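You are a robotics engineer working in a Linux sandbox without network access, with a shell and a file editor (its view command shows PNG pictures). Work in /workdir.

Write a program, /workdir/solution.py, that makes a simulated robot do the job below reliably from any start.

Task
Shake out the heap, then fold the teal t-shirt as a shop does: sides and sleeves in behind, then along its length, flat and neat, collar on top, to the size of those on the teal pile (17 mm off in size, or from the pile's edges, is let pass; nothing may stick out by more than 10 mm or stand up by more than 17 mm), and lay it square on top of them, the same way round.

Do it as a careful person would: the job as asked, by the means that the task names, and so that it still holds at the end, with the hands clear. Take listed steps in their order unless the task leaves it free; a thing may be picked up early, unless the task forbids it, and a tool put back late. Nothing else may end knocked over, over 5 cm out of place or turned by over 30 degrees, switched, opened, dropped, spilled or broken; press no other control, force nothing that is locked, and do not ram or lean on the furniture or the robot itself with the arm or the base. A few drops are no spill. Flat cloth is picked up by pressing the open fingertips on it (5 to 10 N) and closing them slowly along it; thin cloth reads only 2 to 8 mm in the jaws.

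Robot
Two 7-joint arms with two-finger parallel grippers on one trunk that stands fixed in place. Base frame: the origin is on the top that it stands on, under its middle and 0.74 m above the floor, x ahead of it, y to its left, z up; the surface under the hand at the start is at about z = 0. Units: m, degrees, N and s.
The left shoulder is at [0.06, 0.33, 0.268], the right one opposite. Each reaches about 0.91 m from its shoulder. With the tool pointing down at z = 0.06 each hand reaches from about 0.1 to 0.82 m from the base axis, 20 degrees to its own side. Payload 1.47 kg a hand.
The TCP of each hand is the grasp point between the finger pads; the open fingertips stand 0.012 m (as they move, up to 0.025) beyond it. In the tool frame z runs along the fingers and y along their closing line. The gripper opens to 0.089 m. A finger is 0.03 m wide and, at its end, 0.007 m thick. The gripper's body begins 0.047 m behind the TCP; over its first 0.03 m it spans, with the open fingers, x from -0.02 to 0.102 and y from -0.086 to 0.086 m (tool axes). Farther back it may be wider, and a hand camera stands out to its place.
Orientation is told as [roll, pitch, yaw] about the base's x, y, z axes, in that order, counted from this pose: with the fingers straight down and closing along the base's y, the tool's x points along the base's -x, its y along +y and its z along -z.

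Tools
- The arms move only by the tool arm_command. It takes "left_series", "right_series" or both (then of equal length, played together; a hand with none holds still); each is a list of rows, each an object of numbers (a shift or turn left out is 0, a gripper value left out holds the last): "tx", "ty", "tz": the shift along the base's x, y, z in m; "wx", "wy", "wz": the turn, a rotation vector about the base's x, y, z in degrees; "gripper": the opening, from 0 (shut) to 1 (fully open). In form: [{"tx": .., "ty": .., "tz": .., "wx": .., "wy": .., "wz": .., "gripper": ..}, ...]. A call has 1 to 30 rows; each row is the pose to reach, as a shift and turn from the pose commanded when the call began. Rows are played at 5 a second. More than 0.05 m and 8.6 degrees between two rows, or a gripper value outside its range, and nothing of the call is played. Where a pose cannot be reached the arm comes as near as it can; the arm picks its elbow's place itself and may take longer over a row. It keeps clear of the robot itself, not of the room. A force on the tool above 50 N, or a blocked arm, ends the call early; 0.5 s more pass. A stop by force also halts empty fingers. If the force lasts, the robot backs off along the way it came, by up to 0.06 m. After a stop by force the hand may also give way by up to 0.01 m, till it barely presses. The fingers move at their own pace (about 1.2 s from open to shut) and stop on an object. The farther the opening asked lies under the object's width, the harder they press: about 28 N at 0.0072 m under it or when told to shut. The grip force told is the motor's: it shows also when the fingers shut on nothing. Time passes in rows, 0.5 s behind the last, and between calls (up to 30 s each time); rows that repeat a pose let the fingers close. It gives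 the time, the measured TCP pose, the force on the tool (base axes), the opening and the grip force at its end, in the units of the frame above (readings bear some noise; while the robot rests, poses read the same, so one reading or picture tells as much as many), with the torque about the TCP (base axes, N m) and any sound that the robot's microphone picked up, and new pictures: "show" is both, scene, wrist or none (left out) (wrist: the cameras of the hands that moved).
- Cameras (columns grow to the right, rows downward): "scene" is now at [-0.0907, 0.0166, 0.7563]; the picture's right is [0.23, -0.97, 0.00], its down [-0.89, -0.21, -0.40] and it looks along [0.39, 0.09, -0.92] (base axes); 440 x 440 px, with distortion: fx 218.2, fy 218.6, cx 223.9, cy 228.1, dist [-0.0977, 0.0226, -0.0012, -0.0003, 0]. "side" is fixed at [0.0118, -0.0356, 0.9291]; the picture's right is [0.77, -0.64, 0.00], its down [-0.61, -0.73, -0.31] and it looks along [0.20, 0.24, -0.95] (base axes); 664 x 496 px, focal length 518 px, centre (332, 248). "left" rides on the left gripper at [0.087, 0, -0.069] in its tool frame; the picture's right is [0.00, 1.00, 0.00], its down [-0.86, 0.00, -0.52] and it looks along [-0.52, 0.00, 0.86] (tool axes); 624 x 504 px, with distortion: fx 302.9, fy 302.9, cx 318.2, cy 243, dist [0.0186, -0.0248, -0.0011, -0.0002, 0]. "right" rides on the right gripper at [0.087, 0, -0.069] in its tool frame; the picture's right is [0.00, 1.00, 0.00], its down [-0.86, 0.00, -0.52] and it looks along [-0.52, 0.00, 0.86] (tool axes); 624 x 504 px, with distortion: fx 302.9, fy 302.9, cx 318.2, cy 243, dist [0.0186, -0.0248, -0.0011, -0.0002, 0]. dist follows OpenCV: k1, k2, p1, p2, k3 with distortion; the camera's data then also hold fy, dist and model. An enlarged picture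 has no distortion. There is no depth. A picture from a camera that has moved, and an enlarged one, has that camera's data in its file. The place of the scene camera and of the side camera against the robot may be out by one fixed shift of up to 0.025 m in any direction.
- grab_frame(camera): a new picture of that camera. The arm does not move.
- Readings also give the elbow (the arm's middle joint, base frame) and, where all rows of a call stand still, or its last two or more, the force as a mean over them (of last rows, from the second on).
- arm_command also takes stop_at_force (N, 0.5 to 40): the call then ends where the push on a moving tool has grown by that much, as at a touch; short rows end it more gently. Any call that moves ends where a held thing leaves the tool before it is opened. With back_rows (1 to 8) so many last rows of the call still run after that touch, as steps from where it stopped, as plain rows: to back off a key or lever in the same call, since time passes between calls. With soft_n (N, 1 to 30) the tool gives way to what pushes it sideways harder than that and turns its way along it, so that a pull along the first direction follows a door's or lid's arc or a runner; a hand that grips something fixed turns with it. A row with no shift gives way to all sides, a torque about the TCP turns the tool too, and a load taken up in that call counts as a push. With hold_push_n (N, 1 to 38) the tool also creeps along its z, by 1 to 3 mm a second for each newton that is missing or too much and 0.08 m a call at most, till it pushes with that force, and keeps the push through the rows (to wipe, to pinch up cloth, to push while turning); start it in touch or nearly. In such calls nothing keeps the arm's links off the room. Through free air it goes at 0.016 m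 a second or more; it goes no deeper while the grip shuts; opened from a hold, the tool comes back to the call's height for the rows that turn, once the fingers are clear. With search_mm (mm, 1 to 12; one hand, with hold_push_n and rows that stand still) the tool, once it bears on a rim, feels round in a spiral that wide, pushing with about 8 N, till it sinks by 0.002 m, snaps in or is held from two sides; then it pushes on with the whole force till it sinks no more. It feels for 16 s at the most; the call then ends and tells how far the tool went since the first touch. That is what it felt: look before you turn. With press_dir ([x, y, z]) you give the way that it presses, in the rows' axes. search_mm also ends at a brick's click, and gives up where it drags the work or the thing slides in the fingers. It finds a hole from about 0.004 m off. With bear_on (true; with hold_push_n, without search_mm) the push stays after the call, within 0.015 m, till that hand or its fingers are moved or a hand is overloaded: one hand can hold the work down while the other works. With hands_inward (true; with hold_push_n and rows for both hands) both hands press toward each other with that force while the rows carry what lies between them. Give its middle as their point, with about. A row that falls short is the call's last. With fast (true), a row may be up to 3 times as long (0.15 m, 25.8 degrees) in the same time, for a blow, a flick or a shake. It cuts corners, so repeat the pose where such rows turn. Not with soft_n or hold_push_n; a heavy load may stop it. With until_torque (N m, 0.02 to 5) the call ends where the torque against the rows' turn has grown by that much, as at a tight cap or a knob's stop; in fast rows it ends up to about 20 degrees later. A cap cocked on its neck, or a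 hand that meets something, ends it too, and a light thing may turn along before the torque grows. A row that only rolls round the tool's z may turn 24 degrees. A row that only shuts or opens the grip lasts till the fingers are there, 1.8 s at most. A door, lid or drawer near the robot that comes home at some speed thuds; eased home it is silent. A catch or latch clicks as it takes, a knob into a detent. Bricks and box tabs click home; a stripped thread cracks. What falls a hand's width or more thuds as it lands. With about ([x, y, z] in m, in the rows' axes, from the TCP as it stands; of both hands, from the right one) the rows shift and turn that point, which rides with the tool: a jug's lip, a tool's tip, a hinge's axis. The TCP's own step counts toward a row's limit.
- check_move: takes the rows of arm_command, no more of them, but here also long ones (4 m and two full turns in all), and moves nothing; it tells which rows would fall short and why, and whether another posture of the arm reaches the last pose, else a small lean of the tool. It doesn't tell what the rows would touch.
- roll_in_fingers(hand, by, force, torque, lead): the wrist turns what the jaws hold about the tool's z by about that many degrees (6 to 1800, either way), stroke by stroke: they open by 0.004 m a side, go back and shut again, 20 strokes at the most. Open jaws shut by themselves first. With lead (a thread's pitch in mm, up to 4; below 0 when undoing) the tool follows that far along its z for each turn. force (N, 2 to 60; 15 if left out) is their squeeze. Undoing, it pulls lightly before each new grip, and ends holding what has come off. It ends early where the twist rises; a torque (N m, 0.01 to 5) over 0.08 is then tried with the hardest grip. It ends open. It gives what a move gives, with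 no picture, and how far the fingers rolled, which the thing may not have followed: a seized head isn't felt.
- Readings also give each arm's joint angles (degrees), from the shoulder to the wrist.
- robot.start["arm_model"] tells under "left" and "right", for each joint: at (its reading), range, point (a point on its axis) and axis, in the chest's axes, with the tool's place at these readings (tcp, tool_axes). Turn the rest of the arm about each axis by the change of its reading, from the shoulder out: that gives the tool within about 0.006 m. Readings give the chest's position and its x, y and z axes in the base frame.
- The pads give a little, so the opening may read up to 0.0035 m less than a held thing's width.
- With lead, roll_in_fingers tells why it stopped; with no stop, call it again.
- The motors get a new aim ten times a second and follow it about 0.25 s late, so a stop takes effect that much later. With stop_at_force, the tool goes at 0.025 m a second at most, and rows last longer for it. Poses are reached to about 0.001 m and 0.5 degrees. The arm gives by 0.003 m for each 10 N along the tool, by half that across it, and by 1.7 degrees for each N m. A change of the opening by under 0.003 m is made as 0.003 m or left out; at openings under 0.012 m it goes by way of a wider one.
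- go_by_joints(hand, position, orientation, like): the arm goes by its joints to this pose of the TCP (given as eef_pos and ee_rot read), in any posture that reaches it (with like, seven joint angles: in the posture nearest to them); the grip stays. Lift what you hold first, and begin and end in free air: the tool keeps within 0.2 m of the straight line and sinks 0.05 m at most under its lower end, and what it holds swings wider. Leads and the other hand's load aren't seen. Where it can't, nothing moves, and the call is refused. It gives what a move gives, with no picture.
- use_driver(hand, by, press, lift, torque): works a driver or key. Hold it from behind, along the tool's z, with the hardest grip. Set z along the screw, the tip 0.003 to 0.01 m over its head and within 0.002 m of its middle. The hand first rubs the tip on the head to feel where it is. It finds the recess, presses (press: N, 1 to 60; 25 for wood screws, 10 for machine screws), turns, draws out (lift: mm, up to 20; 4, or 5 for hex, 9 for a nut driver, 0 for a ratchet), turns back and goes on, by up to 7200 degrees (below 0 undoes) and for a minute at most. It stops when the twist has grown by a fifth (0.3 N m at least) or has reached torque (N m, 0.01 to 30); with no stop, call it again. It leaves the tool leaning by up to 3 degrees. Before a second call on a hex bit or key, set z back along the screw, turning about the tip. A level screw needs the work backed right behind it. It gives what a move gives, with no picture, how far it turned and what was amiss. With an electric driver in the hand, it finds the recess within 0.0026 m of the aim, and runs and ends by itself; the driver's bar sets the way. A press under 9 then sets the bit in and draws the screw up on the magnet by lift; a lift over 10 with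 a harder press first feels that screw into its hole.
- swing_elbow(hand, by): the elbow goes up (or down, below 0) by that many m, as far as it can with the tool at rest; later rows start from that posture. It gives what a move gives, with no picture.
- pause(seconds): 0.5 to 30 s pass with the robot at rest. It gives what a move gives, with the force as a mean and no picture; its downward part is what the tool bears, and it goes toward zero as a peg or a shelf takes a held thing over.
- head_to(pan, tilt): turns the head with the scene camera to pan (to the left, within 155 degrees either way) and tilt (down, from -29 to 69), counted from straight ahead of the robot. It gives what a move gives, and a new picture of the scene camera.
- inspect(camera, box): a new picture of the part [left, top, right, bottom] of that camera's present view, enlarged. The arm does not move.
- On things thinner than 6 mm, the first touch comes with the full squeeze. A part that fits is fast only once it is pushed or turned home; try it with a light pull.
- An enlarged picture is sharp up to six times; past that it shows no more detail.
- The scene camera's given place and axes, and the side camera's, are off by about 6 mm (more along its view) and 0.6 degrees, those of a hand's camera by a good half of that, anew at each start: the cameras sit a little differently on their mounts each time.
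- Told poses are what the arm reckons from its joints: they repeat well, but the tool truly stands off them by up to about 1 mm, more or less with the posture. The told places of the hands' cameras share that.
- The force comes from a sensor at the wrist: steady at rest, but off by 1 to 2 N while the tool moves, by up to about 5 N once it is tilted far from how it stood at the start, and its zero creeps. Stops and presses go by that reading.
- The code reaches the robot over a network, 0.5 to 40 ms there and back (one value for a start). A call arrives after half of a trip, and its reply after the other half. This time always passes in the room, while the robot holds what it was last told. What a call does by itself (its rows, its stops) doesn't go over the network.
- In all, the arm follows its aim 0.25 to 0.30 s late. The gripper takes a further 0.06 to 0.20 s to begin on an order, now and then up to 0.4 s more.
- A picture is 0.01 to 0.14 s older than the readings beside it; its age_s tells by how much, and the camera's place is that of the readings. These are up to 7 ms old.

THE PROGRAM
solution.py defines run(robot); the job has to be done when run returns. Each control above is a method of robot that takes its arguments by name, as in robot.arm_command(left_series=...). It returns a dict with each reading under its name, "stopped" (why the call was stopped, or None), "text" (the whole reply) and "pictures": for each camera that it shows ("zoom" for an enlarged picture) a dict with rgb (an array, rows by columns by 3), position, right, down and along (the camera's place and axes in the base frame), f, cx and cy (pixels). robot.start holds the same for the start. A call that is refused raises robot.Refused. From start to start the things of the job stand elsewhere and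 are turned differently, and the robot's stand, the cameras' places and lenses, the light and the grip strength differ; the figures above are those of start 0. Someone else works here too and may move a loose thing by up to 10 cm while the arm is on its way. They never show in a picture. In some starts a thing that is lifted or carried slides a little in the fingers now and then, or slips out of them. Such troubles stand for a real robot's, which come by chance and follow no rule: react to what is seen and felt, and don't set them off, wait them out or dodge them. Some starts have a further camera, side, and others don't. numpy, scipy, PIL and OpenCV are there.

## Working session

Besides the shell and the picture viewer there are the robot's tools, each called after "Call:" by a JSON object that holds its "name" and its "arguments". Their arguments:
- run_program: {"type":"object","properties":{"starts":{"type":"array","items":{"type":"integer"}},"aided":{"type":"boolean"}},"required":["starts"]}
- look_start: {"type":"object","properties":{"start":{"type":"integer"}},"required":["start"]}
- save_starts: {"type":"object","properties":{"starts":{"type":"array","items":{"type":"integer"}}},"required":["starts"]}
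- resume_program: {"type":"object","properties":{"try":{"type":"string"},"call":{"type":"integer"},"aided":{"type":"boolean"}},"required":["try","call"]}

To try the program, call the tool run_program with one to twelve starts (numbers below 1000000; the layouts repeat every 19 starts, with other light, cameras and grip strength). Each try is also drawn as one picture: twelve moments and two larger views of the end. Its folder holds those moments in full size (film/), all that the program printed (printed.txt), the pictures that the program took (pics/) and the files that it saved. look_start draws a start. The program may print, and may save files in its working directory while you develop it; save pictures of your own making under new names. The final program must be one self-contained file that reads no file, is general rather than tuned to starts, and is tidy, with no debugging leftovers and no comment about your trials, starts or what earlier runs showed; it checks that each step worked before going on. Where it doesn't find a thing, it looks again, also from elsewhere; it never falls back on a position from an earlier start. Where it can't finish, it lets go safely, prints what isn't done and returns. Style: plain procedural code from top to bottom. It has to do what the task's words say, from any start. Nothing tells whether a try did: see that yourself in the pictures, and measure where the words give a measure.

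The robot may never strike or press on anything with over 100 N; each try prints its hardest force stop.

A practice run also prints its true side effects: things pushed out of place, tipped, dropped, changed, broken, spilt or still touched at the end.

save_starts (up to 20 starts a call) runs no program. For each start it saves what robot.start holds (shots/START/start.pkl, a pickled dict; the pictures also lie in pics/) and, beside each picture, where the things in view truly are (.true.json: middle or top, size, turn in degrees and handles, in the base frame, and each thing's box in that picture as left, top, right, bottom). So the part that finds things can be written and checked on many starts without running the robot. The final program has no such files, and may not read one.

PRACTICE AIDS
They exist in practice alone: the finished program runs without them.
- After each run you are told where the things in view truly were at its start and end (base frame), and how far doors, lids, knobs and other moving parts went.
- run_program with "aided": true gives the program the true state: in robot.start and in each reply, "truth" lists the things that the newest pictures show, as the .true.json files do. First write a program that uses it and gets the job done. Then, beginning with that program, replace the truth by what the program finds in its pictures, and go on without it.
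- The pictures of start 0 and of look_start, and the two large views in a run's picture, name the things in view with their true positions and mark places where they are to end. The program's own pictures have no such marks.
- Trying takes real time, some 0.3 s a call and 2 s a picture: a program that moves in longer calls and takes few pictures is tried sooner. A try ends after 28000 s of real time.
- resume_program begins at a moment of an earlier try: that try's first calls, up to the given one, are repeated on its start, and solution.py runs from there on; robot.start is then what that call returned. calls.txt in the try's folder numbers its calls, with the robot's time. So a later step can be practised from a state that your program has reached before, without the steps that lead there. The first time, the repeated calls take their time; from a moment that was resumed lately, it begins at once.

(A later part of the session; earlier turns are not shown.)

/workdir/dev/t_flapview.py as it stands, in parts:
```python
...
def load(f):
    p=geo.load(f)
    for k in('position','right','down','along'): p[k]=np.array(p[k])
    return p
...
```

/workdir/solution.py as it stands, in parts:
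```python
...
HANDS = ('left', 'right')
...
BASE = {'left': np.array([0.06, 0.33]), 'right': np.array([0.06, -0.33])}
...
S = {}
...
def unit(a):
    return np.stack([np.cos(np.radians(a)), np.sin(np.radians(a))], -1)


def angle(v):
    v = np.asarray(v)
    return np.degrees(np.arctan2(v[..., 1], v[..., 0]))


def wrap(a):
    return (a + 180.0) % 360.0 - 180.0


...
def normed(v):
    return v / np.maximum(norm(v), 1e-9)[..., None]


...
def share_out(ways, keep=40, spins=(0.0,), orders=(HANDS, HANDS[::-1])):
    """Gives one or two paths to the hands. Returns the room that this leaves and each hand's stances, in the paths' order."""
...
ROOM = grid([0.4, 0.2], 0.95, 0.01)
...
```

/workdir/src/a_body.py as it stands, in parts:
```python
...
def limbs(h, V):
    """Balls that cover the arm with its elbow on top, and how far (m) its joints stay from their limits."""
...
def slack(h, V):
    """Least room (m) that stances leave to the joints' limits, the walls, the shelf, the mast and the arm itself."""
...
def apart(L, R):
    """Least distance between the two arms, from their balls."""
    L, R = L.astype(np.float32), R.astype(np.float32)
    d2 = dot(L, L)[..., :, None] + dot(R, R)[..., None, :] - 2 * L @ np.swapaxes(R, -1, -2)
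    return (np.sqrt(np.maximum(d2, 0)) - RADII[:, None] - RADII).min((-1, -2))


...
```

View /workdir/runs/021_start0/film.png

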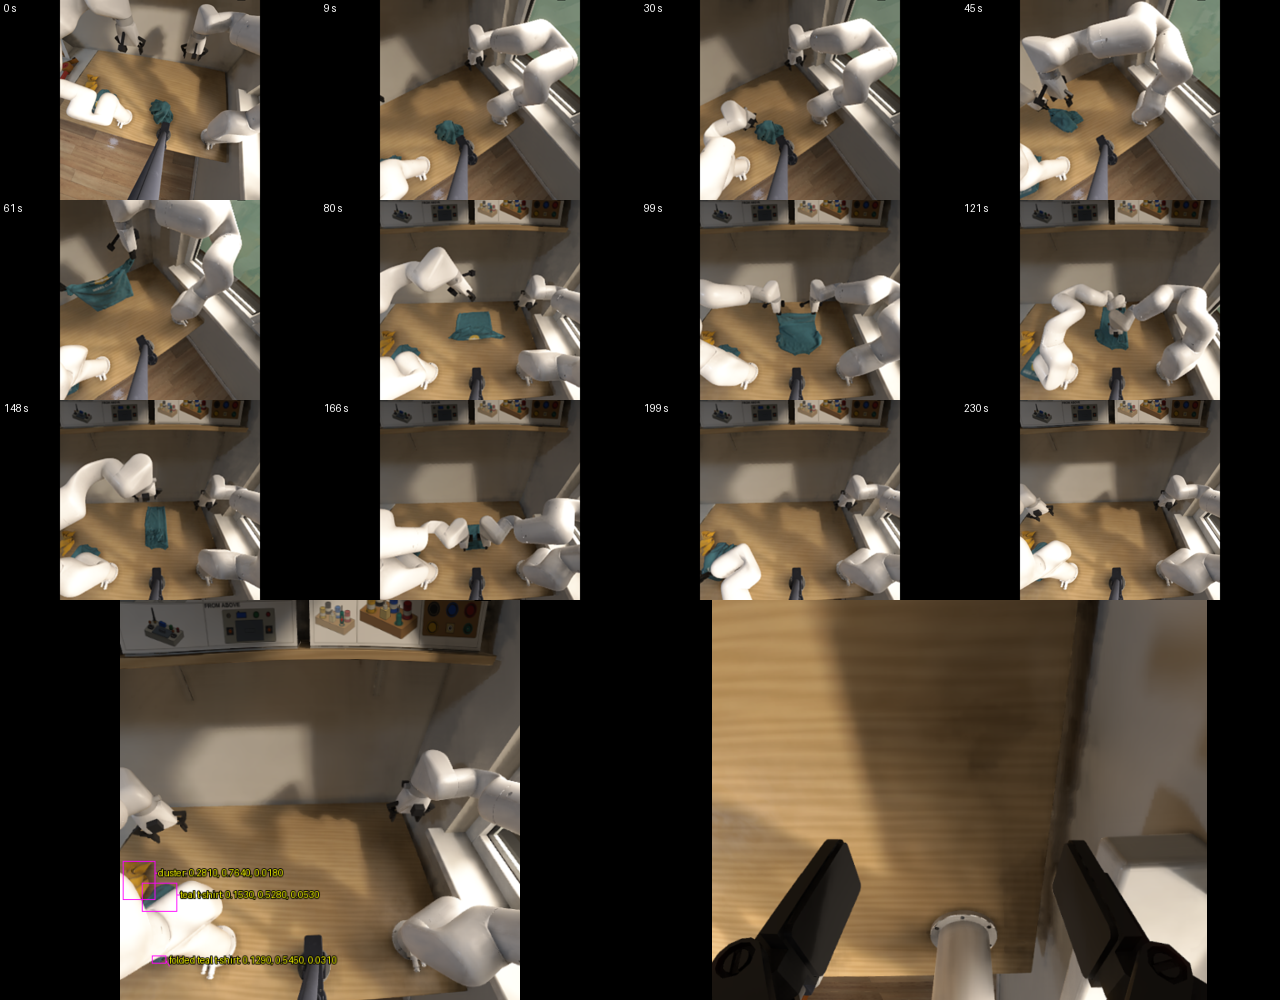

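```bash
cd /workdir; cat runs/021_start0/log.txt | cut -c1-260; cat dev/fake.py | head -150; cat dev/dry.sh dev/logs.sh
```

```text
   edge 0 0.72 0.25 0.027
   edge 90 0.97 0.07 0.033
   edge 180 0.1 -0.09 0.039
   edge -90 0.45 0.38 0.02
shirt [array([0.16, 0.08]), array([0.19, 0.64])] [np.False_, np.False_] 0 
pile {'centre': [0.129, 0.546], 'up': [0.97, -0.242], 'length': 0.225, 'width': 0.19, 'top': 0.04, 'disc': [0.104, 0.552]} -14.0
relief pile median 0.039 p95 0.072 p99.5 0.089
pile {'centre': [0.129, 0.546], 'up': [0.97, -0.244], 'length': 0.226, 'width': 0.193, 'top': 0.039, 'disc': [0.103, 0.552]} -14.1
== spread 17.4
work place 1 [0.44 0.  ] 0 -0.057
both ends: room -0.235 {'left': [0.07, 0.0, 0.0, 27.95, -35.34, -18.75], 'right': [0.25, 0.12, 0.0, 33.2, 0.0, 0.0]}
draw left [0.495 0.26 ] 0.025 1
   press {'l': (7.1, 0.002)}
pinched t 38.3 | l [0.254, 0.116, 0.028] F7.3 gap 0.004 q[-21, -23, 79, 162, 48, 31, 46]
   press {'r': (2.8, 0.002)}
   press {'r': (5.9, 0.0005)}
pinched t 55.8 | r [0.287, 0.076, 0.028] F4.9 gap 0.004 q[42, 20, 17, 129, -10, 31, 27]
stretch 0.23 1.6
hang top 0.006 print 277
work place -1 [0.42 0.  ] -180 -0.057
laid t 70.8 | l [0.311, 0.224, 0.032] F3.8 gap 0.004 q[-102, 19, 116, 165, -36, 30, 128] | r [0.31, -0.224, 0.031] F0.7 gap 0.0036 q[22, -10, 0, 167, 0, 24, -66]
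== lay_by_hem 72.2
hem 0.296 [[0.568, 0.18], [0.582, -0.116]] area 0.0948
hem room 0.025 {'left': [0.554, 0.159, 0.002, 92.708, 0.0, 0.0], 'right': [0.567, -0.097, 0.002, 92.708, 0.0, 0.0]}
   elbow left [-0.01  0.39  0.55] [0.1581, 0.4848, 0.502] 76.3
      -> [-0.0081, 0.3879, 0.5521] 80.2 [41.1, -27.6, 1.3, 120.5, 0.8, 63.1, -0.7]
   press {'l': (1.1, 0.002), 'r': (2.8, 0.002)}
   press {'l': (5.0, -0.0004), 'r': (5.1, 0.0005)}
pinched t 92.3 | l [0.555, 0.159, 0.026] F5.2 gap 0.0053 q[21, 27, -2, 116, 2, 36, 110] | r [0.568, -0.095, 0.027] F4.8 gap 0.0036 q[15, 33, 10, 107, -9, 40, -61]
laid t 100.8 | l [0.62, 0.137, 0.031] F0.2 gap 0.0033 q[19, 37, 0, 97, 0, 44, 108] | r [0.62, -0.136, 0.03] F0.2 gap 0.0036 q[10, 38, 9, 97, -9, 45, -65]
== fold_sides 103.2
open -180 [0.639 0.002] width 0.324 lengths [0.417 0.402] 0.432 sleeves [0.2   0.196] area 0.1384
side 0.096 [0.066 0.066 0.067 0.068 0.076 0.104 0.09 ] 0.104
turn over: room 0.025 {'right': ([0.319, -0.192, 0.001, 0.0, 0.0, 0.0], [0.319, 0.028, 0.012, 0.0, 0.0, 0.0]), 'left': ([0.623, -0.154, 0.001, 0.0, 30.0, 0.0], [0.623, -0.01, 0.008, 0.0, 30.0, 0.0])}
   press {'r': (9.6, 0.001), 'l': (2.9, 0.001)}
   press {'r': (9.1, 0.0024), 'l': (5.0, -0.0013)}
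   press {'r': (6.2, 0.0036), 'l': (6.2, -0.0024)}
pinched t 118.3 | r [0.321, -0.191, 0.03] F5.3 gap 0.0033 q[9, -6, 19, 164, 6, 21, 23] | l [0.625, -0.154, 0.03] F5.4 gap 0.0023 q[44, 56, 0, 72, -36, 34, 72]
over t 121.2 | r [0.319, 0.004, 0.037] F2.1 gap 0.0033 q[21, 13, 29, 138, -13, 30, 61] | l [0.624, -0.034, 0.037] F1.0 gap 0.0023 q[39, 41, -5, 98, -42, 19, 73]
side 0.096 [-0.006 -0.006 -0.006 -0.006 -0.008 -0.006 -0.006] -0.006
side 0.103 [0.043 0.045 0.047 0.049 0.089 0.073 0.052] 0.089
turn over: room 0.025 {'left': ([0.339, 0.186, 0.001, 0.0, 0.0, 0.0], [0.339, -0.0, 0.012, 0.0, 10.0, 0.0]), 'right': ([0.628, 0.142, 0.001, 0.0, 30.0, 0.0], [0.628, 0.044, 0.008, 0.0, 30.0, 0.0])}
   press {'l': (8.5, 0.001), 'r': (2.5, 0.001)}
   press {'l': (8.8, 0.0018), 'r': (4.8, -0.0015)}
   press {'l': (6.9, 0.0028), 'r': (5.9, -0.0027)}
pinched t 139.0 | l [0.341, 0.186, 0.03] F5.7 gap 0.0023 q[11, -3, 15, 160, 2, 22, 25] | r [0.631, 0.142, 0.031] F6.4 gap 0.002 q[39, 55, 5, 73, -45, 35, 75]
over t 141.8 | l [0.351, 0.026, 0.039] F0.4 gap 0.0023 q[21, 10, 24, 143, -30, 22, 73] | r [0.629, 0.069, 0.037] F-0.1 gap 0.002 q[34, 45, 3, 90, -47, 26, 76]
side 0.103 [-0.006  0.003  0.006  0.006 -0.002 -0.008 -0.01 ] 0.006
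== fold_length 148.2
strip widths [0.184 0.194 0.196 0.184 0.182] length 0.439
turn over: room 0.007 {'right': ([0.645, -0.055, 0.001, -89.0, -5.999, -0.105], [0.232, -0.062, 0.016, -89.0, 0.0, 0.0]), 'left': ([0.649, 0.081, 0.001, 91.0, -5.999, -0.105], [0.223, 0.074, 0.016, 91.0, 0.0, 0.0])}
   press {'r': (3.4, 0.001), 'l': (1.9, 0.001)}
   press {'r': (4.4, -0.001), 'l': (4.7, -0.0018)}
   press {'r': (6.9, -0.0024), 'l': (6.9, -0.0031)}
pinched t 157.6 | r [0.645, -0.054, 0.028] F8.0 gap 0.004 q[20, 52, 6, 71, -2, 61, 114] | l [0.648, 0.079, 0.028] F8.7 gap 0.0036 q[13, 51, 13, 74, -9, 60, 118]
over t 163.6 | r [0.257, -0.062, 0.04] F1.3 gap 0.004 q[30, -2, 23, 156, 2, 25, 140] | l [0.249, 0.075, 0.041] F0.8 gap 0.0036 q[22, -6, 32, 160, 7, 25, 139]
== carry 166.1
packet 0.216 0.202 fill 0.913 -179.0
relief packet median 0.032 p95 0.038 p99.5 0.041
pile {'centre': [0.13, 0.544], 'up': [0.97, -0.243], 'length': 0.226, 'width': 0.182, 'top': 0.039, 'disc': [0.105, 0.55]} -14.1
carry left 0.015 [0.425, 0.016, 0.001, 91.0, 0.0, 0.0] [0.038, 0.567, 0.049, 75.937, 33.951, -8.505]
   press {'l': (4.2, 0.001)}
   press {'l': (6.3, -0.0003)}
pinched t 188.0 | l [0.427, 0.014, 0.029] F7.4 gap 0.0036 q[23, 22, 16, 125, -11, 32, 140]
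down t 198.5 | l [0.03, 0.569, 0.073] F0.2 gap 0.0036 q[-38, -92, -89, 152, -56, 86, 9]
== neaten 200.9
relief piled median 0.040 p95 0.067 p99.5 0.069
   elbow left [0.01 0.22 0.54] [-0.1439, 0.3552, 0.4829] 204.0
      -> [0.0052, 0.223, 0.5401] 206.9 [-63.4, -34.0, -1.3, 132.5, -0.9, 81.6, 7.3]
relief patted median 0.030 p95 0.045 p99.5 0.069
end t 230.4 | l [0.376, 0.513, 0.225] F-0.2 gap 0.0888 q[-44, -24, 13, 142, 7, 57, -5] | r [0.426, -0.348, 0.224] F-0.2 gap 0.0888 q[24, -26, -24, 141, -12, 58, 10]
"""Stand-in robot with a flat painted world: catches Python errors and shows the planned room for each step."""
import pickle, json, glob, numpy as np, os, sys, cv2, time
from scipy.spatial.transform import Rotation as Rot
sys.path.insert(0,'/workdir/dev'); import geo
DOWN=np.diag([-1.,1,-1]); CELL=0.002; O=np.array([-0.5,-0.7]); N=900
W=np.stack(np.meshgrid(O[0]+CELL*np.arange(N),O[1]+CELL*np.arange(N)),-1)
def poly(P): return cv2.fillPoly(np.zeros((N,N),'u1'),[np.round((np.array(P)-O)/CELL).astype('i4')],1)>0
NOISE=cv2.GaussianBlur(np.random.RandomState(0).randn(N,N).astype('f4'),(0,0),0.8)*0.1+1
PILE=cv2.imread('/workdir/runs/017_start12/m02_rpile.png')[:,:321,::-1]
class Fake:
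    class Refused(Exception): pass
    def __init__(s,k,g):
        s.g=g; s.start=pickle.load(open(f'/workdir/shots/{k}/start.pkl','rb')); s.r=dict(s.start); s.t=0; s.lines=[]; s.calls=0
        for f in glob.glob(f'/workdir/shots/{k}/pics/*.true.json'):
            d=json.load(open(f)); d=d if isinstance(d,list) else d['things']
            for t in d:
                if t['name']=='teal t-shirt': s.tee=t
                if t['name'].startswith('folded') and t['centre'][2]>.02: s.pile=t
        if not hasattr(s,'pile'): s.pile=dict(centre=[0.12,0.52],yaw=-100)
        a,b=np.array(s.tee['own_corners'])[2:,:2]; s.line(a,b,0.02); s.ontop=None
    def line(s,a,b,x=0):
        u=(b-a)/np.linalg.norm(b-a); d=np.array([-u[1],u[0]]); a=a-x*u; b=b+x*u; m=(a+b)/2
        s.mask=poly([a+.02*d,m+.08*d,b+.02*d,b-.02*d,m-.08*d,a-.02*d])
    def shirt(s,m,e,flap):
        d=np.array([-e[1],e[0]])
        H=[(0,.16),(.26,.162),(.25,.215 if flap else .195),(.33,.25 if flap else .205)]+([] if flap else [(.387,.13),(.432,.05),(.415,0.01)])
        s.mask=poly([m+a*e+b*d for a,b in H]+[m+a*e-b*d for a,b in H[::-1]])
        s.lines=[(m+.228*e+k*.05*d,m+.287*e+k*.16*d) for k in(1,-1)] if flap else []
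    def fold(s,p,q):
        u=(q-p)/np.linalg.norm(q-p); c=(p+q)/2; t=(W-c)@u
        M=((W-2*t[...,None]*u-O)/CELL).astype('f4')
        s.mask=(t>0)&(s.mask|(cv2.remap(s.mask.astype('u1'),M[...,0],M[...,1],cv2.INTER_NEAREST)>0))
    def rep(s):
        s.calls+=1; s.r=dict(s.r,time=round(s.t,1),text='',stopped=None)
        for h in('left','right'):
            V=s.g['stance_of'](h,*s.pose(h)); s.r[h+'_elbow']=s.g['limbs'](h,V)[0][11]
        return s.r
    def pose(s,h): return np.array(s.r[h+'_eef_pos']),Rot.from_euler('xyz',s.r[h+'_ee_rot'],degrees=True).as_matrix()@DOWN
    def arm_command(s,fast=False,**kw):
        s.r=dict(s.r); g=s.g; path={}
        for h in('left','right'):
            rows=kw.get(h+'_series'); p,R0=s.pose(h)
            if not rows: path[h]=g['stance_of'](h,p,R0)[None]; continue
            assert len(rows)<=30
            a=np.array([[r.get(k,0) for k in('tx','ty','tz','wx','wy','wz')] for r in rows]); b=np.vstack([np.zeros(6),a]); m=3 if fast else 1
            assert np.linalg.norm(np.diff(b[:,:3],axis=0),axis=1).max()<=0.05*m,('step',np.linalg.norm(np.diff(b[:,:3],axis=0),axis=1).max())
            R=Rot.from_rotvec(b[:,3:],degrees=True); assert np.degrees((R[1:]*R[:-1].inv()).magnitude()).max()<=8.6*m,'turn'
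            path[h]=np.array([g['stance_of'](h,p+a[i,:3],R[i+1].as_matrix()@R0) for i in range(len(a))])
            s.r[h+'_eef_pos']=list(p+a[-1,:3])
            s.r[h+'_ee_rot']=list((R[-1]*Rot.from_euler('xyz',s.r[h+'_ee_rot'],degrees=True)).as_euler('xyz',degrees=True))
            for r in rows:
                if 'gripper' in r: s.r[h+'_finger_gap']=max(r['gripper']*.089,.0035 if s.ontop is None else .005)
            n=len(rows)
        room=[g['slack'](h,path[h]).min() for h in path]+[g['apart'](*(g['limbs'](h,path[h])[0] for h in path)).min()]
        if min(room)<0.003: g['log']('      ROOM',np.round(room,3),s.t,[f.name for f in __import__('traceback').extract_stack()[-7:-2]])
        v=np.subtract(s.r['left_eef_pos'],s.r['right_eef_pos']); T=max(np.linalg.norm(v)-.45,0)*100*(s.r['left_finger_gap']<.01)*(s.r['right_finger_gap']<.01)
        for h,k in(('left',-1),('right',1)):
            s.r[h+'_wrist_force']=k*T*v/np.linalg.norm(v)+[0,0,max(0,.005-path[h][-1,2])*1800]
        if s.r['left_finger_gap']<.01 or s.r['right_finger_gap']<.01: s.held={h:path[h][-1] for h in path if s.r[h+'_finger_gap']<.01}
        s.t+=n*.2+.5
        return s.rep()
    def go_by_joints(s,hand,position,orientation,like=None):
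        s.r=dict(s.r); s.r[hand+'_eef_pos']=position; s.r[hand+'_ee_rot']=orientation; s.t+=3; return s.rep()
    def grab_frame(s,camera):
        g=s.g; p,R=s.pose(camera); A=g['CAMERA_AXES']@R.T; eye=p+R@g['CAMERA']
        v,u=np.indices((504,624)); ray=((u-318)/303)[...,None]*A[0]+((v-243)/303)[...,None]*A[1]+A[2]
        def at(z): return eye[:2]+ray[...,:2]*((z-eye[2])/np.minimum(ray[...,2],-1e-3))[...,None]
        def look(im,z): M=((at(z)-O)/CELL).astype('f4'); return cv2.remap(im.astype('f4'),M[...,0],M[...,1],cv2.INTER_LINEAR)
        tex=np.where(s.mask[...,None],[50,95,110],[160,125,85]).astype('u1')
        for a,b in s.lines: cv2.line(tex,*[tuple(map(int,np.round((x-O)/CELL))) for x in(a,b)],(35,70,80),1)
        rgb=look(tex*NOISE[...,None],0.003)
        up=g['unit'](s.pile['yaw']+90); Q=at(.036)-s.pile['centre'][:2]; a,b=Q@up,Q@g['left_of'](up)
        pile=cv2.remap(PILE,(166-b*1050).astype('f4'),(158-a*1020).astype('f4'),cv2.INTER_LINEAR)
        rgb=np.where(((abs(a)<.11)&(abs(b)<.09))[...,None],pile,rgb)
        return dict(pictures={camera:dict(rgb=rgb.clip(0,255).astype('u1'),position=eye,right=A[0],down=A[1],along=A[2],f=303.,cx=318.,cy=243.)})
    def head_to(s,**k): return dict(s.rep(),pictures=s.start['pictures'])
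def main(k,sign):
    os.makedirs('/tmp/fk%d'%k,exist_ok=True); os.chdir('/tmp/fk%d'%k); os.system('rm -f *')
    g={}; exec(compile(open('/workdir/solution.py').read(),'/workdir/solution.py','exec'),g); F=Fake(k,g); old=dict(g)
    g['vary']=lambda k:g['P'].update(v=1)
    g['front_shows']=lambda *a:sign<0
    g['table_edges']=lambda *a:[(g['unit'](a),o,w) for a,o,w in(((0,.72,'back'),(180,.08,False),(-90,.46,'end')) if F.tee['centre'][0]<.3 else((45,1.05,'end'),(135,.41,'back'),(-135,.35,'end'),(-45,.4,False)))]
    def lay(robot):
        e=old['shake_and_lay'](robot); c=sum(V[:2] for V in F.held.values())/2; F.shirt(c-.28*e,e,True); F.lines=[]; return e
    def hem(robot):
        old['lay_by_hem'](robot); e=g['S']['e']; F.shirt(sum(V[:2] for V in F.held.values())/2-.02*e,e,False)
    def turn(robot,folds,**k):
        ok=old['turn_over'](robot,folds,**k)
        if ok and F.lines: F.shirt(F.m,F.e,False)
        elif ok: F.fold(*folds[0][:2])
        return ok
    def look(robot,points,height,hands=g['HANDS']):
        if len(hands)==1:
            (V,)=F.held.values(); c=g['middle'](points); F.line(V[:2],V[:2]+(c-V[:2])*1.08)
        return old['look_from_above'](robot,points,height,hands)
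    def carry(robot):
        F.ontop=True; old['carry'](robot); F.mask[:]=False
    g.update(lay_by_hem=hem,shake_and_lay=lay,turn_over=turn,look_from_above=look,carry=carry)
    t=time.process_time(); g['run'](F); print(open('log.txt').read(),'calls',F.calls,'cpu',time.process_time()-t)
if __name__=='__main__': main(int(sys.argv[1]),int(sys.argv[2]))
f() { python3 dev/fake.py $1 $2 2>&1 | grep "${G:-turn over\|!!\|Error\|File\|ROOM\|^end\|room\|^work place\|^carry\|cpu}" | sed 's/q\[[^]]*\]//g' | cut -c1-${W:-130} > /tmp/dry$1; }
(f 3 1; f 1 1) & (f 0 -1; f 2 -1); wait; for k in 3 0 1 2; do echo "-- $k"; cat /tmp/dry$k; done
R=$1; shift
for s in "$@"; do echo "--- $s"; grep -v "press\|edge\|^pile\|relief pile \|^shirt\|^pinched\|^over\|elbow\|^      ->\|^laid\|both ends\|^end " runs/${R}_start$s/log.txt | sed 's/np.float64//g' | cut -c1-${W:-170}; done
```

```bash
cd /workdir; cat /tmp/d5.py; python3 - <<'E'
import json,glob
for k in range(19):
    o={}
    for f in glob.glob(f'shots/{k}/pics/*.true.json'):
        d=json.load(open(f)); d=d if isinstance(d,list) else d['things']
        for t in d:
            if t['name'].startswith('folded') and t['centre'][2]>.02: o['pile']=(t['centre'][:2],round(t['yaw']+90))
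            if t['name']=='duster': o['duster']=t['centre'][:2]
            if t['name']=='teal t-shirt': o['tee']=t['centre'][:2]
    print(k,o)
E
```

```text
import numpy as np, itertools, time, sys
g={}; exec(open('/workdir/solution.py').read(),g)
globals().update(g)
S['edges']=[(unit(a),o,w) for a,o,w in ((45,1.05,'end'),(135,.41,'back'),(-135,.35,'end'),(-45,.4,False))]
S['clutter']=np.ones(ROOM.shape[:2])
FP=np.array([(s, side * t) for side in (1, -1) for s, t in ((-0.22, 0.0), (-0.22, 0.08), (-0.22, 0.16),(-0.15,0.16), (-0.08, 0.16), (0.03, 0.165),(0.07,0.2), (0.125, 0.2),(0.17,0.13), (0.215, 0.05),(0,0),(0.1,0.08),(-0.1,0.08))])
def fold_room(c,e,side,out=False):
    d=side*left_of(e); best=(-1,)
    for a1,a2 in itertools.product((e,d),(e,d)):
        ways=[arc((c+0.1*e+0.196*d,c+0.1*e-0.01*d,a1,0.012),3,.45,0,0),arc((c-0.2*e+0.15*d,c-0.2*e+0.04*d,a2,0.008),3,.45,0,0)]
        r,w=share_out(ways,keep=15)
        if r>best[0]+0.003: best=(round(r,3),int(a1 is d),int(a2 is d),list(w)[0][0])
        if r>0.012: break
    return best
def other(c,e):
    d=left_of(e)
    r=share_out([arc((c-0.21*e+t*d,c+0.17*e+t*d,d,0.01),3,.5,0,0) for t in (.068,-.068)],keep=15)[0]
    hem=min(slack(h,V) for s,z in BY_HEM[2:] for h,V in holding([(c+s*e,z)],e,.145)[0].items())
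    sl=min(slack(h,V) for s,z in BY_SLEEVES for h,V in holding([(c+s*e,z)],e,.24)[0].items())
    return np.round([r,hem,sl],3)
for name,(x,y,yaw) in {1:(.264,-.012,64),4:(.273,-.025,55),8:(.258,-.039,30),2:(.222,-.096,59)}.items():
    S['pile']=dict(centre=np.array([x,y]),up=unit(yaw+90.),length=.229,width=.189)
    C=ROOM[on_table(ROOM)>0.12]
    for a in range(-60,41,10):
        e=unit(float(a)); d=left_of(e)
        pts=C[:,None]+FP[:,:1]*e+FP[:,1:]*d
        clear=clearance(pts).min(1)
        far=np.max([norm(C+s*e-0.07*d-BASE['right']) for s in (-.2,.2)],0)
        reach=np.max([np.min([np.maximum(norm(C+0.1*e+0.196*s*d-BASE[h]),norm(C-0.2*e+0.15*s*d-BASE[OTHER[h]])) for h in HANDS],0) for s in (1,-1)],0)
        ok=(clear>-0.005)&(C[:,0]>0.25)
        if not ok.any(): continue
        k=np.argmin(np.where(ok,np.maximum(reach,far)-0.5*np.minimum(clear,0),9))
        print(name,a,C[k].round(2),'clear',clear[k].round(3),'reach',reach[k].round(3),far[k].round(3), *((fold_room(C[k],e,1),fold_room(C[k],e,-1),other(C[k],e)) if reach[k]<0.87 else ''))
0 {'tee': [0.169, 0.057]}
1 {'tee': [0.485, 0.274], 'pile': ([0.264, -0.012], 154)}
2 {'tee': [0.476, 0.292], 'pile': ([0.222, -0.096], 149)}
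3 {'tee': [0.151, 0.063], 'pile': ([0.089, 0.508], -5)}
4 {'tee': [0.476, 0.292], 'pile': ([0.273, -0.025], 145)}
5 {'tee': [0.169, 0.057]}
6 {'tee': [0.169, 0.057]}
7 {'tee': [0.485, 0.274], 'pile': ([0.219, -0.092], 155)}
8 {'tee': [0.485, 0.274], 'pile': ([0.258, -0.039], 120)}
9 {'tee': [0.169, 0.057], 'pile': ([0.147, 0.539], 19)}
10 {'tee': [0.151, 0.063], 'pile': ([0.14, 0.526], -6)}
11 {'tee': [0.169, 0.057], 'pile': ([0.098, 0.528], -27)}
12 {'tee': [0.169, 0.057], 'pile': ([0.135, 0.53], 0)}
13 {'tee': [0.151, 0.063]}
14 {'tee': [0.151, 0.063], 'pile': ([0.134, 0.551], -4), 'duster': [0.281, 0.764]}
15 {'tee': [0.169, 0.057], 'pile': ([0.132, 0.504], 6)}
16 {'tee': [0.151, 0.063], 'pile': ([0.104, 0.534], 31)}
17 {'tee': [0.151, 0.063]}
18 {'tee': [0.169, 0.057]}
```

```bash
cd /workdir; cp -r src src_021; cat > /tmp/e1.py <<'E'
import numpy as np, itertools, time, sys
g={}; exec(open('/workdir/solution.py').read(),g)
globals().update(g)
S['clutter']=np.ones(ROOM.shape[:2])
LIFT = np.array([(0, 0), (0.06, 0.2), (0.35, 0.62), (0.65, 0.98), (0.65, 1.25)])
LAY = np.array([(1.02, 1.25), (1, 1), (0.8, 0.8), (0.62, 0.6), (0.45, 0.42), (0.3, 0.27), (0.15, 0.12), (0, 0)])
def way(fold,e,length,centre,up,tip,rows=slice(None)):
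    goal=centre-(length/2-0.013)*up
    a0=angle(e); a1=a0+wrap(angle(-up)-a0)
    lift=np.r_[fold,0.001,a0,0,0]+np.c_[LIFT[:,:1]*length*e,LIFT[:,1]*length,np.zeros((len(LIFT),3))]
    lay=np.r_[goal,0.05,a1,0,0]+np.c_[LAY[:,:1]*(length-0.01)*up,LAY[:,1]*(length-0.015),np.zeros(len(LAY)),np.clip(1.15-1.3*LAY[:,:1],0,1)*tip*up]
    mid=np.vstack([lift,np.linspace(lift[-1],lay[0],4)[1:-1],lay])[rows]
    return [mid+np.c_[side*0.065*unit(mid[:,3]+90),np.zeros((len(mid),4))]-[0,0,0,0,0,0] for side in (1,-1)]
if __name__=='__main__':
  S['edges']=[(unit(a),o,w) for a,o,w in ((0.,.72,'back'),(180.,.08,False),(-90.,.46,'end'))]
  for tip in (0,20):
    for A in (-30,-10,10):
        print('tip',tip,'up',A,' x:',np.arange(0.28,0.47,0.03).round(2))
        for y in (0.46,0.42,0.38,0.34,0.30,0.26):
            row=[]
            for x in np.arange(0.28,0.47,0.03):
                W=way(np.array([.425,.016]),unit(180.),.222,np.array([x,y]),unit(float(A)),tip,[0,4,7,11,14])
                for w in W: w[:,3]+=90
                t=time.time(); r,V=share_out(W,keep=20,orders=[HANDS[::-1]])
                row.append('%6.3f(%3d,%3d)'%(r,V['right'][0,4:]@normed(V['right'][0,:2]-BASE['right']),V['right'][-1,4:]@normed(V['right'][-1,:2]-BASE['right'])))
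            print(y,*row)
  print(time.time()-t)
E
python3 /tmp/e1.py
```

```text
tip 0 up -30  x: [0.28 0.31 0.34 0.37 0.4  0.43 0.46]
0.46 -0.059(  6,  9) -0.051( 12,  9) -0.032( 12, 18) -0.026(  6, 38) -0.027(  0, 48) -0.028(  6, 48) -0.029( 30, 49)
0.42 -0.043(  6,  0) -0.035(  6,  9) -0.017(  6, 19) -0.014(  0, 38) -0.016(  0, 48) -0.016(  0, 49) -0.028(  6, 39)
0.38 -0.039(  0,  0) -0.016(  6,  0) -0.009(  0, 19)  0.001( -6, 38) -0.011(  0, 39) -0.011(  0, 39) -0.016(  0, 49)
0.34 -0.028(  0, -9) -0.003(  0,  0)  0.001(  0,  9)  0.005( -6, 29)  0.001( -6, 39) -0.002( -6, 39) -0.011(  0, 39)
0.3 -0.022(  0,-18)  0.002(  0,  0)  0.014( -6,  9)  0.010( -6, 19)  0.001(  0,  9)  0.001( -6, 29)  0.001( -6, 39)
0.26  0.001( -6, 28)  0.014( -6,  0)  0.019( -6,  0)  0.014( -6,  9)  0.012( -6,  9)  0.010( -6, 19) -0.003(  0, 19)
tip 0 up -10  x: [0.28 0.31 0.34 0.37 0.4  0.43 0.46]
0.46 -0.039( 18, 19) -0.028(  6, 49) -0.028(  6, 49) -0.029( 30, 49) -0.029( 30, 49) -0.029( 30, 49) -0.029( 30, 49)
0.42 -0.030( 12, 19) -0.023(  6, 29) -0.024(  6, 39) -0.031( 12, 29) -0.028(  6, 49) -0.029( 30, 49) -0.029( 30, 48)
0.38 -0.025(  6,  9) -0.011(  0, 39) -0.011(  0, 39) -0.022(  6, 29) -0.018(  0, 49) -0.028(  6, 48) -0.029( 30, 48)
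0.34 -0.001( -6, 39)  0.001( -6, 39)  0.000( -6, 39) -0.011(  0, 39) -0.011(  0, 39) -0.024(  6, 39) -0.028(  6, 38)
0.3  0.000(  0,  0)  0.006( -6, 19)  0.005( -6, 29)  0.001( -6, 39) -0.007(  0, 29) -0.011(  0, 38) -0.022(  6, 28)
0.26  0.008( -6,  0)  0.014( -6,  9)  0.010( -6, 19)  0.001(  0,  9)  0.000( -6, 29)  0.001( -6, 38) -0.011(  0, 37)
tip 0 up 10  x: [0.28 0.31 0.34 0.37 0.4  0.43 0.46]
0.46 -0.029( 30, 46) -0.029( 30, 45) -0.029( 30, 45) -0.243( 30, 44) -0.262( 30, 43) -0.281( 30, 42) -0.302( 30, 41)
0.42 -0.028(  6, 46) -0.029( 30, 45) -0.029( 30, 44) -0.029( 30, 43) -0.234( 30, 42) -0.254( 30, 41) -0.275( 30, 40)
0.38 -0.024(  6, 37) -0.028(  6, 45) -0.029( 30, 44) -0.029( 30, 43) -0.029( 30, 42) -0.029( 30, 41) -0.249( 30, 40)
0.34 -0.011(  0, 36) -0.019(  0, 36) -0.022(  0, 44) -0.028(  6, 42) -0.029( 30, 41) -0.029( 30, 40) -0.029( 30, 39)
0.3 -0.007(  0, 27) -0.008(  0, 26) -0.011(  0, 34) -0.017(  0, 42) -0.028(  6, 32) -0.029( 30, 39) -0.029( 30, 38)
0.26 -0.007( -6, 36) -0.001( -6, 35)  0.001( -6, 34) -0.011(  0, 33) -0.017(  0, 32) -0.024(  6, 30) -0.029( 30, 37)
tip 20 up -30  x: [0.28 0.31 0.34 0.37 0.4  0.43 0.46]
0.46 -0.238(  0, 38) -0.085(  0,  2) -0.086( 12, 12) -0.061( 12, 13) -0.048( 12, 24) -0.032( 30, 34) -0.029( 30, 45)
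0.42 -0.233(  6, 20) -0.088(  6,  2) -0.067(  6,  3) -0.051( 12,  4) -0.037( 12, 14) -0.031( 12, 25) -0.028(  6, 36)
0.38 -0.091(  0, -7) -0.076(  0, -6) -0.055(  6, -5) -0.045(  6,  4) -0.023(  6, 15) -0.016(  0, 45) -0.016(  0, 46)
0.34 -0.079(  0,-16) -0.042(  0, 40) -0.030(  0, 42) -0.016(  0, 43) -0.011(  6,  5) -0.002( -6, 36) -0.011(  0, 37)
0.3 -0.052(  0, 21) -0.025( -6, 31) -0.014(  0, 33)  0.001( -6, 34)  0.000(  0,  6)  0.001( -6, 26)  0.001( -6, 37)
0.26 -0.023(  6, 21) -0.004( -6, 32)  0.002( -6, 24)  0.005( -6, 25)  0.012( -6,  6)  0.010( -6, 17)  0.005( -6, 28)
tip 20 up -10  x: [0.28 0.31 0.34 0.37 0.4  0.43 0.46]
0.46 -0.072(  0, 49) -0.052(  6, 50) -0.028(  6, 50) -0.029( 30, 51) -0.029( 30, 52) -0.029( 30, 52) -0.029( 30, 52)
0.42 -0.054(  0, 49) -0.029( 30, 50) -0.024(  6, 41) -0.028(  6, 51) -0.029( 30, 52) -0.029( 30, 52) -0.029( 30, 53)
0.38 -0.046(  0, 39) -0.019(  0, 40) -0.011(  0, 41) -0.022(  6, 32) -0.024(  6, 42) -0.232( 30, 43) -0.029( 30, 53)
0.34 -0.021(  0, 40) -0.007(  0, 30)  0.000( -6, 41) -0.011(  0, 42) -0.011(  0, 42) -0.024(  6, 43) -0.027(  6, 43)
0.3 -0.012(  0, 40)  0.001( -6, 21)  0.005( -6, 32) -0.007(  0, 32) -0.007(  0, 33) -0.011(  0, 43) -0.022(  6, 34)
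0.26 -0.025(  0, 10) -0.014(  0, 11)  0.004( -6, 12)  0.005( -6, 33)  0.000( -6, 33) -0.002( -6, 43) -0.011(  0, 44)
tip 20 up 10  x: [0.28 0.31 0.34 0.37 0.4  0.43 0.46]
0.46 -0.232( 30, 44) -0.232( 30, 44) -0.029( 30, 53) -0.243( 30, 53) -0.262( 30, 53) -0.281( 30, 53) -0.302( 30, 52)
0.42 -0.232( 30, 44) -0.232( 30, 44) -0.232( 30, 44) -0.232( 30, 44) -0.244( 30, 53) -0.254( 30, 52) -0.275( 30, 52)
0.38 -0.024(  6, 44) -0.231( 12, 35) -0.232( 30, 44) -0.232( 30, 44) -0.232( 30, 44) -0.240( 30, 44) -0.249( 30, 52)
0.34 -0.024( 12, 16) -0.021(  6, 35) -0.024(  6, 44) -0.232( 30, 44) -0.232( 30, 44) -0.232( 30, 44) -0.237( 30, 43)
0.3 -0.029(  6, 17) -0.024(  6, 26) -0.024(  6, 27) -0.025(  6, 36) -0.028(  6, 44) -0.232( 30, 43) -0.232( 30, 43)
0.26 -0.029(  0, 35) -0.026(  0, 35) -0.026(  0, 36) -0.023(  6, 27) -0.025(  6, 36) -0.029(  6, 43) -0.232( 30, 43)
0.014931678771972656
```

```bash
cd /workdir; cat > /tmp/e2.py <<'E'
exec(open('/tmp/e1.py').read().split("if __name__")[0].replace('0.065','HALF'))
S['edges']=[(unit(a),o,w) for a,o,w in ((0.,.72,'back'),(180.,.08,False),(-90.,.46,'end'))]
np.set_printoptions(precision=3,suppress=True,linewidth=200)
HALF=0.075
for (x,y,A) in ((0.37,0.34,-20),(0.36,0.30,-20),(0.36,0.24,-20),(0.38,0.2,-10)):
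    W=way(np.array([.425,.016]),unit(180.),.222,np.array([x,y]),unit(float(A)),0,[0,4,7,11,14])
    for w in W: w[:,3]+=90
    print(x,y,A)
    for lean in (0,10,20,30,40):
      for flip in (0,180):
        R=W[0].copy(); R[:,3]=wrap(R[:,3]+flip); L=W[1].copy(); L[:,3]=wrap(L[:,3]+180)
        toward=unit(W[0][:,3]+180)
        R[:,4:]+=lean*toward
        print(' lean',lean,'cam',int(R[0,3]),int(L[0,3]),'R',slack('right',R),'apart',apart(limbs('left',L)[0],limbs('right',R)[0]), 'L' if lean==0 and not flip else '', slack('left',L) if lean==0 and not flip else '')
E
python3 /tmp/e2.py
```

```text
0.37 0.34 -20
 lean 0 cam -90 90 R [ 0.042 -0.    -0.039 -0.019 -0.021] apart [0.05  0.05  0.027 0.015 0.   ] L [0.046 0.028 0.073 0.108 0.025]
 lean 0 cam 90 90 R [ 0.055 -0.    -0.039  0.041  0.045] apart [-0.008 -0.008 -0.008 -0.008 -0.008]  
 lean 10 cam -90 90 R [ 0.038 -0.015 -0.006 -0.018 -0.02 ] apart [0.063 0.063 0.054 0.043 0.028]  
 lean 10 cam 90 90 R [ 0.038 -0.015 -0.006  0.075  0.051] apart [-0.009 -0.009 -0.009 -0.009 -0.009]  
 lean 20 cam -90 90 R [ 0.035 -0.03  -0.002 -0.015 -0.018] apart [0.086 0.086 0.086 0.086 0.054]  
 lean 20 cam 90 90 R [ 0.035 -0.03   0.041  0.07   0.042] apart [0.012 0.012 0.012 0.012 0.012]  
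 lean 30 cam -90 90 R [ 0.042 -0.037  0.004 -0.009 -0.007] apart [0.107 0.107 0.107 0.107 0.053]  
 lean 30 cam 90 90 R [ 0.042 -0.037  0.086  0.026 -0.002] apart [0.036 0.036 0.036 0.036 0.036]  
 lean 40 cam -90 90 R [ 0.02  -0.034  0.015  0.009  0.016] apart [0.113 0.113 0.113 0.108 0.054]  
 lean 40 cam 90 90 R [ 0.02  -0.034  0.059  0.009 -0.015] apart [0.061 0.061 0.061 0.061 0.054]  
0.36 0.3 -20
 lean 0 cam -90 90 R [ 0.042 -0.    -0.005 -0.018 -0.021] apart [0.05  0.05  0.033 0.024 0.01 ] L [0.046 0.028 0.077 0.11  0.002]
 lean 0 cam 90 90 R [ 0.055 -0.    -0.005  0.08   0.056] apart [-0.008 -0.008 -0.008 -0.008 -0.008]  
 lean 10 cam -90 90 R [ 0.038 -0.015 -0.003 -0.016 -0.02 ] apart [0.063 0.063 0.061 0.051 0.038]  
 lean 10 cam 90 90 R [ 0.038 -0.015  0.028  0.103  0.06 ] apart [-0.009 -0.009 -0.009 -0.009 -0.009]  
 lean 20 cam -90 90 R [ 0.035 -0.03   0.001 -0.013 -0.018] apart [0.086 0.086 0.086 0.086 0.057]  
 lean 20 cam 90 90 R [ 0.035 -0.03   0.074  0.06   0.03 ] apart [0.012 0.012 0.012 0.012 0.012]  
 lean 30 cam -90 90 R [ 0.042 -0.037  0.008 -0.005 -0.002] apart [0.107 0.107 0.107 0.107 0.059]  
 lean 30 cam 90 90 R [ 0.042 -0.037  0.093  0.018 -0.002] apart [0.036 0.036 0.036 0.036 0.036]  
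 lean 40 cam -90 90 R [ 0.02  -0.034  0.02   0.016  0.003] apart [0.113 0.113 0.113 0.113 0.063]  
 lean 40 cam 90 90 R [ 0.02  -0.034  0.056  0.016 -0.021] apart [0.061 0.061 0.061 0.061 0.061]  
0.36 0.24 -20
 lean 0 cam -90 90 R [ 0.042 -0.     0.    -0.014 -0.024] apart [0.05  0.05  0.043 0.038 0.029] L [ 0.046  0.028  0.077  0.108 -0.008]
 lean 0 cam 90 90 R [ 0.055 -0.     0.035  0.115  0.069] apart [-0.008 -0.008 -0.008 -0.008 -0.008]  
 lean 10 cam -90 90 R [ 0.038 -0.015  0.002 -0.012 -0.023] apart [0.063 0.063 0.063 0.063 0.056]  
 lean 10 cam 90 90 R [ 0.038 -0.015  0.068  0.091  0.059] apart [-0.009 -0.009 -0.009 -0.009 -0.009]  
 lean 20 cam -90 90 R [ 0.035 -0.03   0.007 -0.007 -0.022] apart [0.086 0.086 0.086 0.086 0.086]  
 lean 20 cam 90 90 R [ 0.035 -0.03   0.105  0.051  0.017] apart [0.012 0.012 0.012 0.012 0.012]  
 lean 30 cam -90 90 R [ 0.042 -0.037  0.015  0.008  0.028] apart [0.107 0.107 0.107 0.107 0.083]  
 lean 30 cam 90 90 R [ 0.042 -0.037  0.091  0.012 -0.002] apart [0.036 0.036 0.036 0.036 0.036]  
 lean 40 cam -90 90 R [ 0.02  -0.034  0.03   0.013 -0.012] apart [0.113 0.113 0.113 0.113 0.103]  
 lean 40 cam 90 90 R [ 0.02  -0.034  0.058  0.013 -0.022] apart [0.061 0.061 0.061 0.061 0.061]  
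0.38 0.2 -10
 lean 0 cam -90 90 R [ 0.042 -0.     0.018  0.005 -0.008] apart [0.05 0.05 0.05 0.05 0.05] L [ 0.046  0.028  0.072  0.088 -0.003]
 lean 0 cam 90 90 R [ 0.055 -0.     0.029  0.123  0.086] apart [-0.008 -0.008 -0.008 -0.008 -0.008]  
 lean 10 cam -90 90 R [ 0.038 -0.015  0.021  0.011 -0.002] apart [0.063 0.063 0.063 0.063 0.063]  
 lean 10 cam 90 90 R [ 0.038 -0.015  0.057  0.09   0.051] apart [-0.009 -0.009 -0.009 -0.009 -0.009]  
 lean 20 cam -90 90 R [ 0.035 -0.03   0.028  0.023  0.013] apart [0.086 0.086 0.086 0.086 0.086]  
 lean 20 cam 90 90 R [ 0.035 -0.03   0.089  0.057  0.013] apart [0.012 0.012 0.012 0.012 0.012]  
 lean 30 cam -90 90 R [ 0.042 -0.037  0.039  0.03   0.011] apart [0.107 0.107 0.107 0.107 0.106]  
 lean 30 cam 90 90 R [ 0.042 -0.037  0.107  0.03   0.011] apart [0.036 0.036 0.036 0.036 0.036]  
 lean 40 cam -90 90 R [ 0.02  -0.034  0.055  0.019 -0.002] apart [0.113 0.113 0.113 0.113 0.113]  
 lean 40 cam 90 90 R [ 0.02  -0.034  0.088  0.019 -0.002] apart [0.061 0.061 0.061 0.061 0.061]  
```

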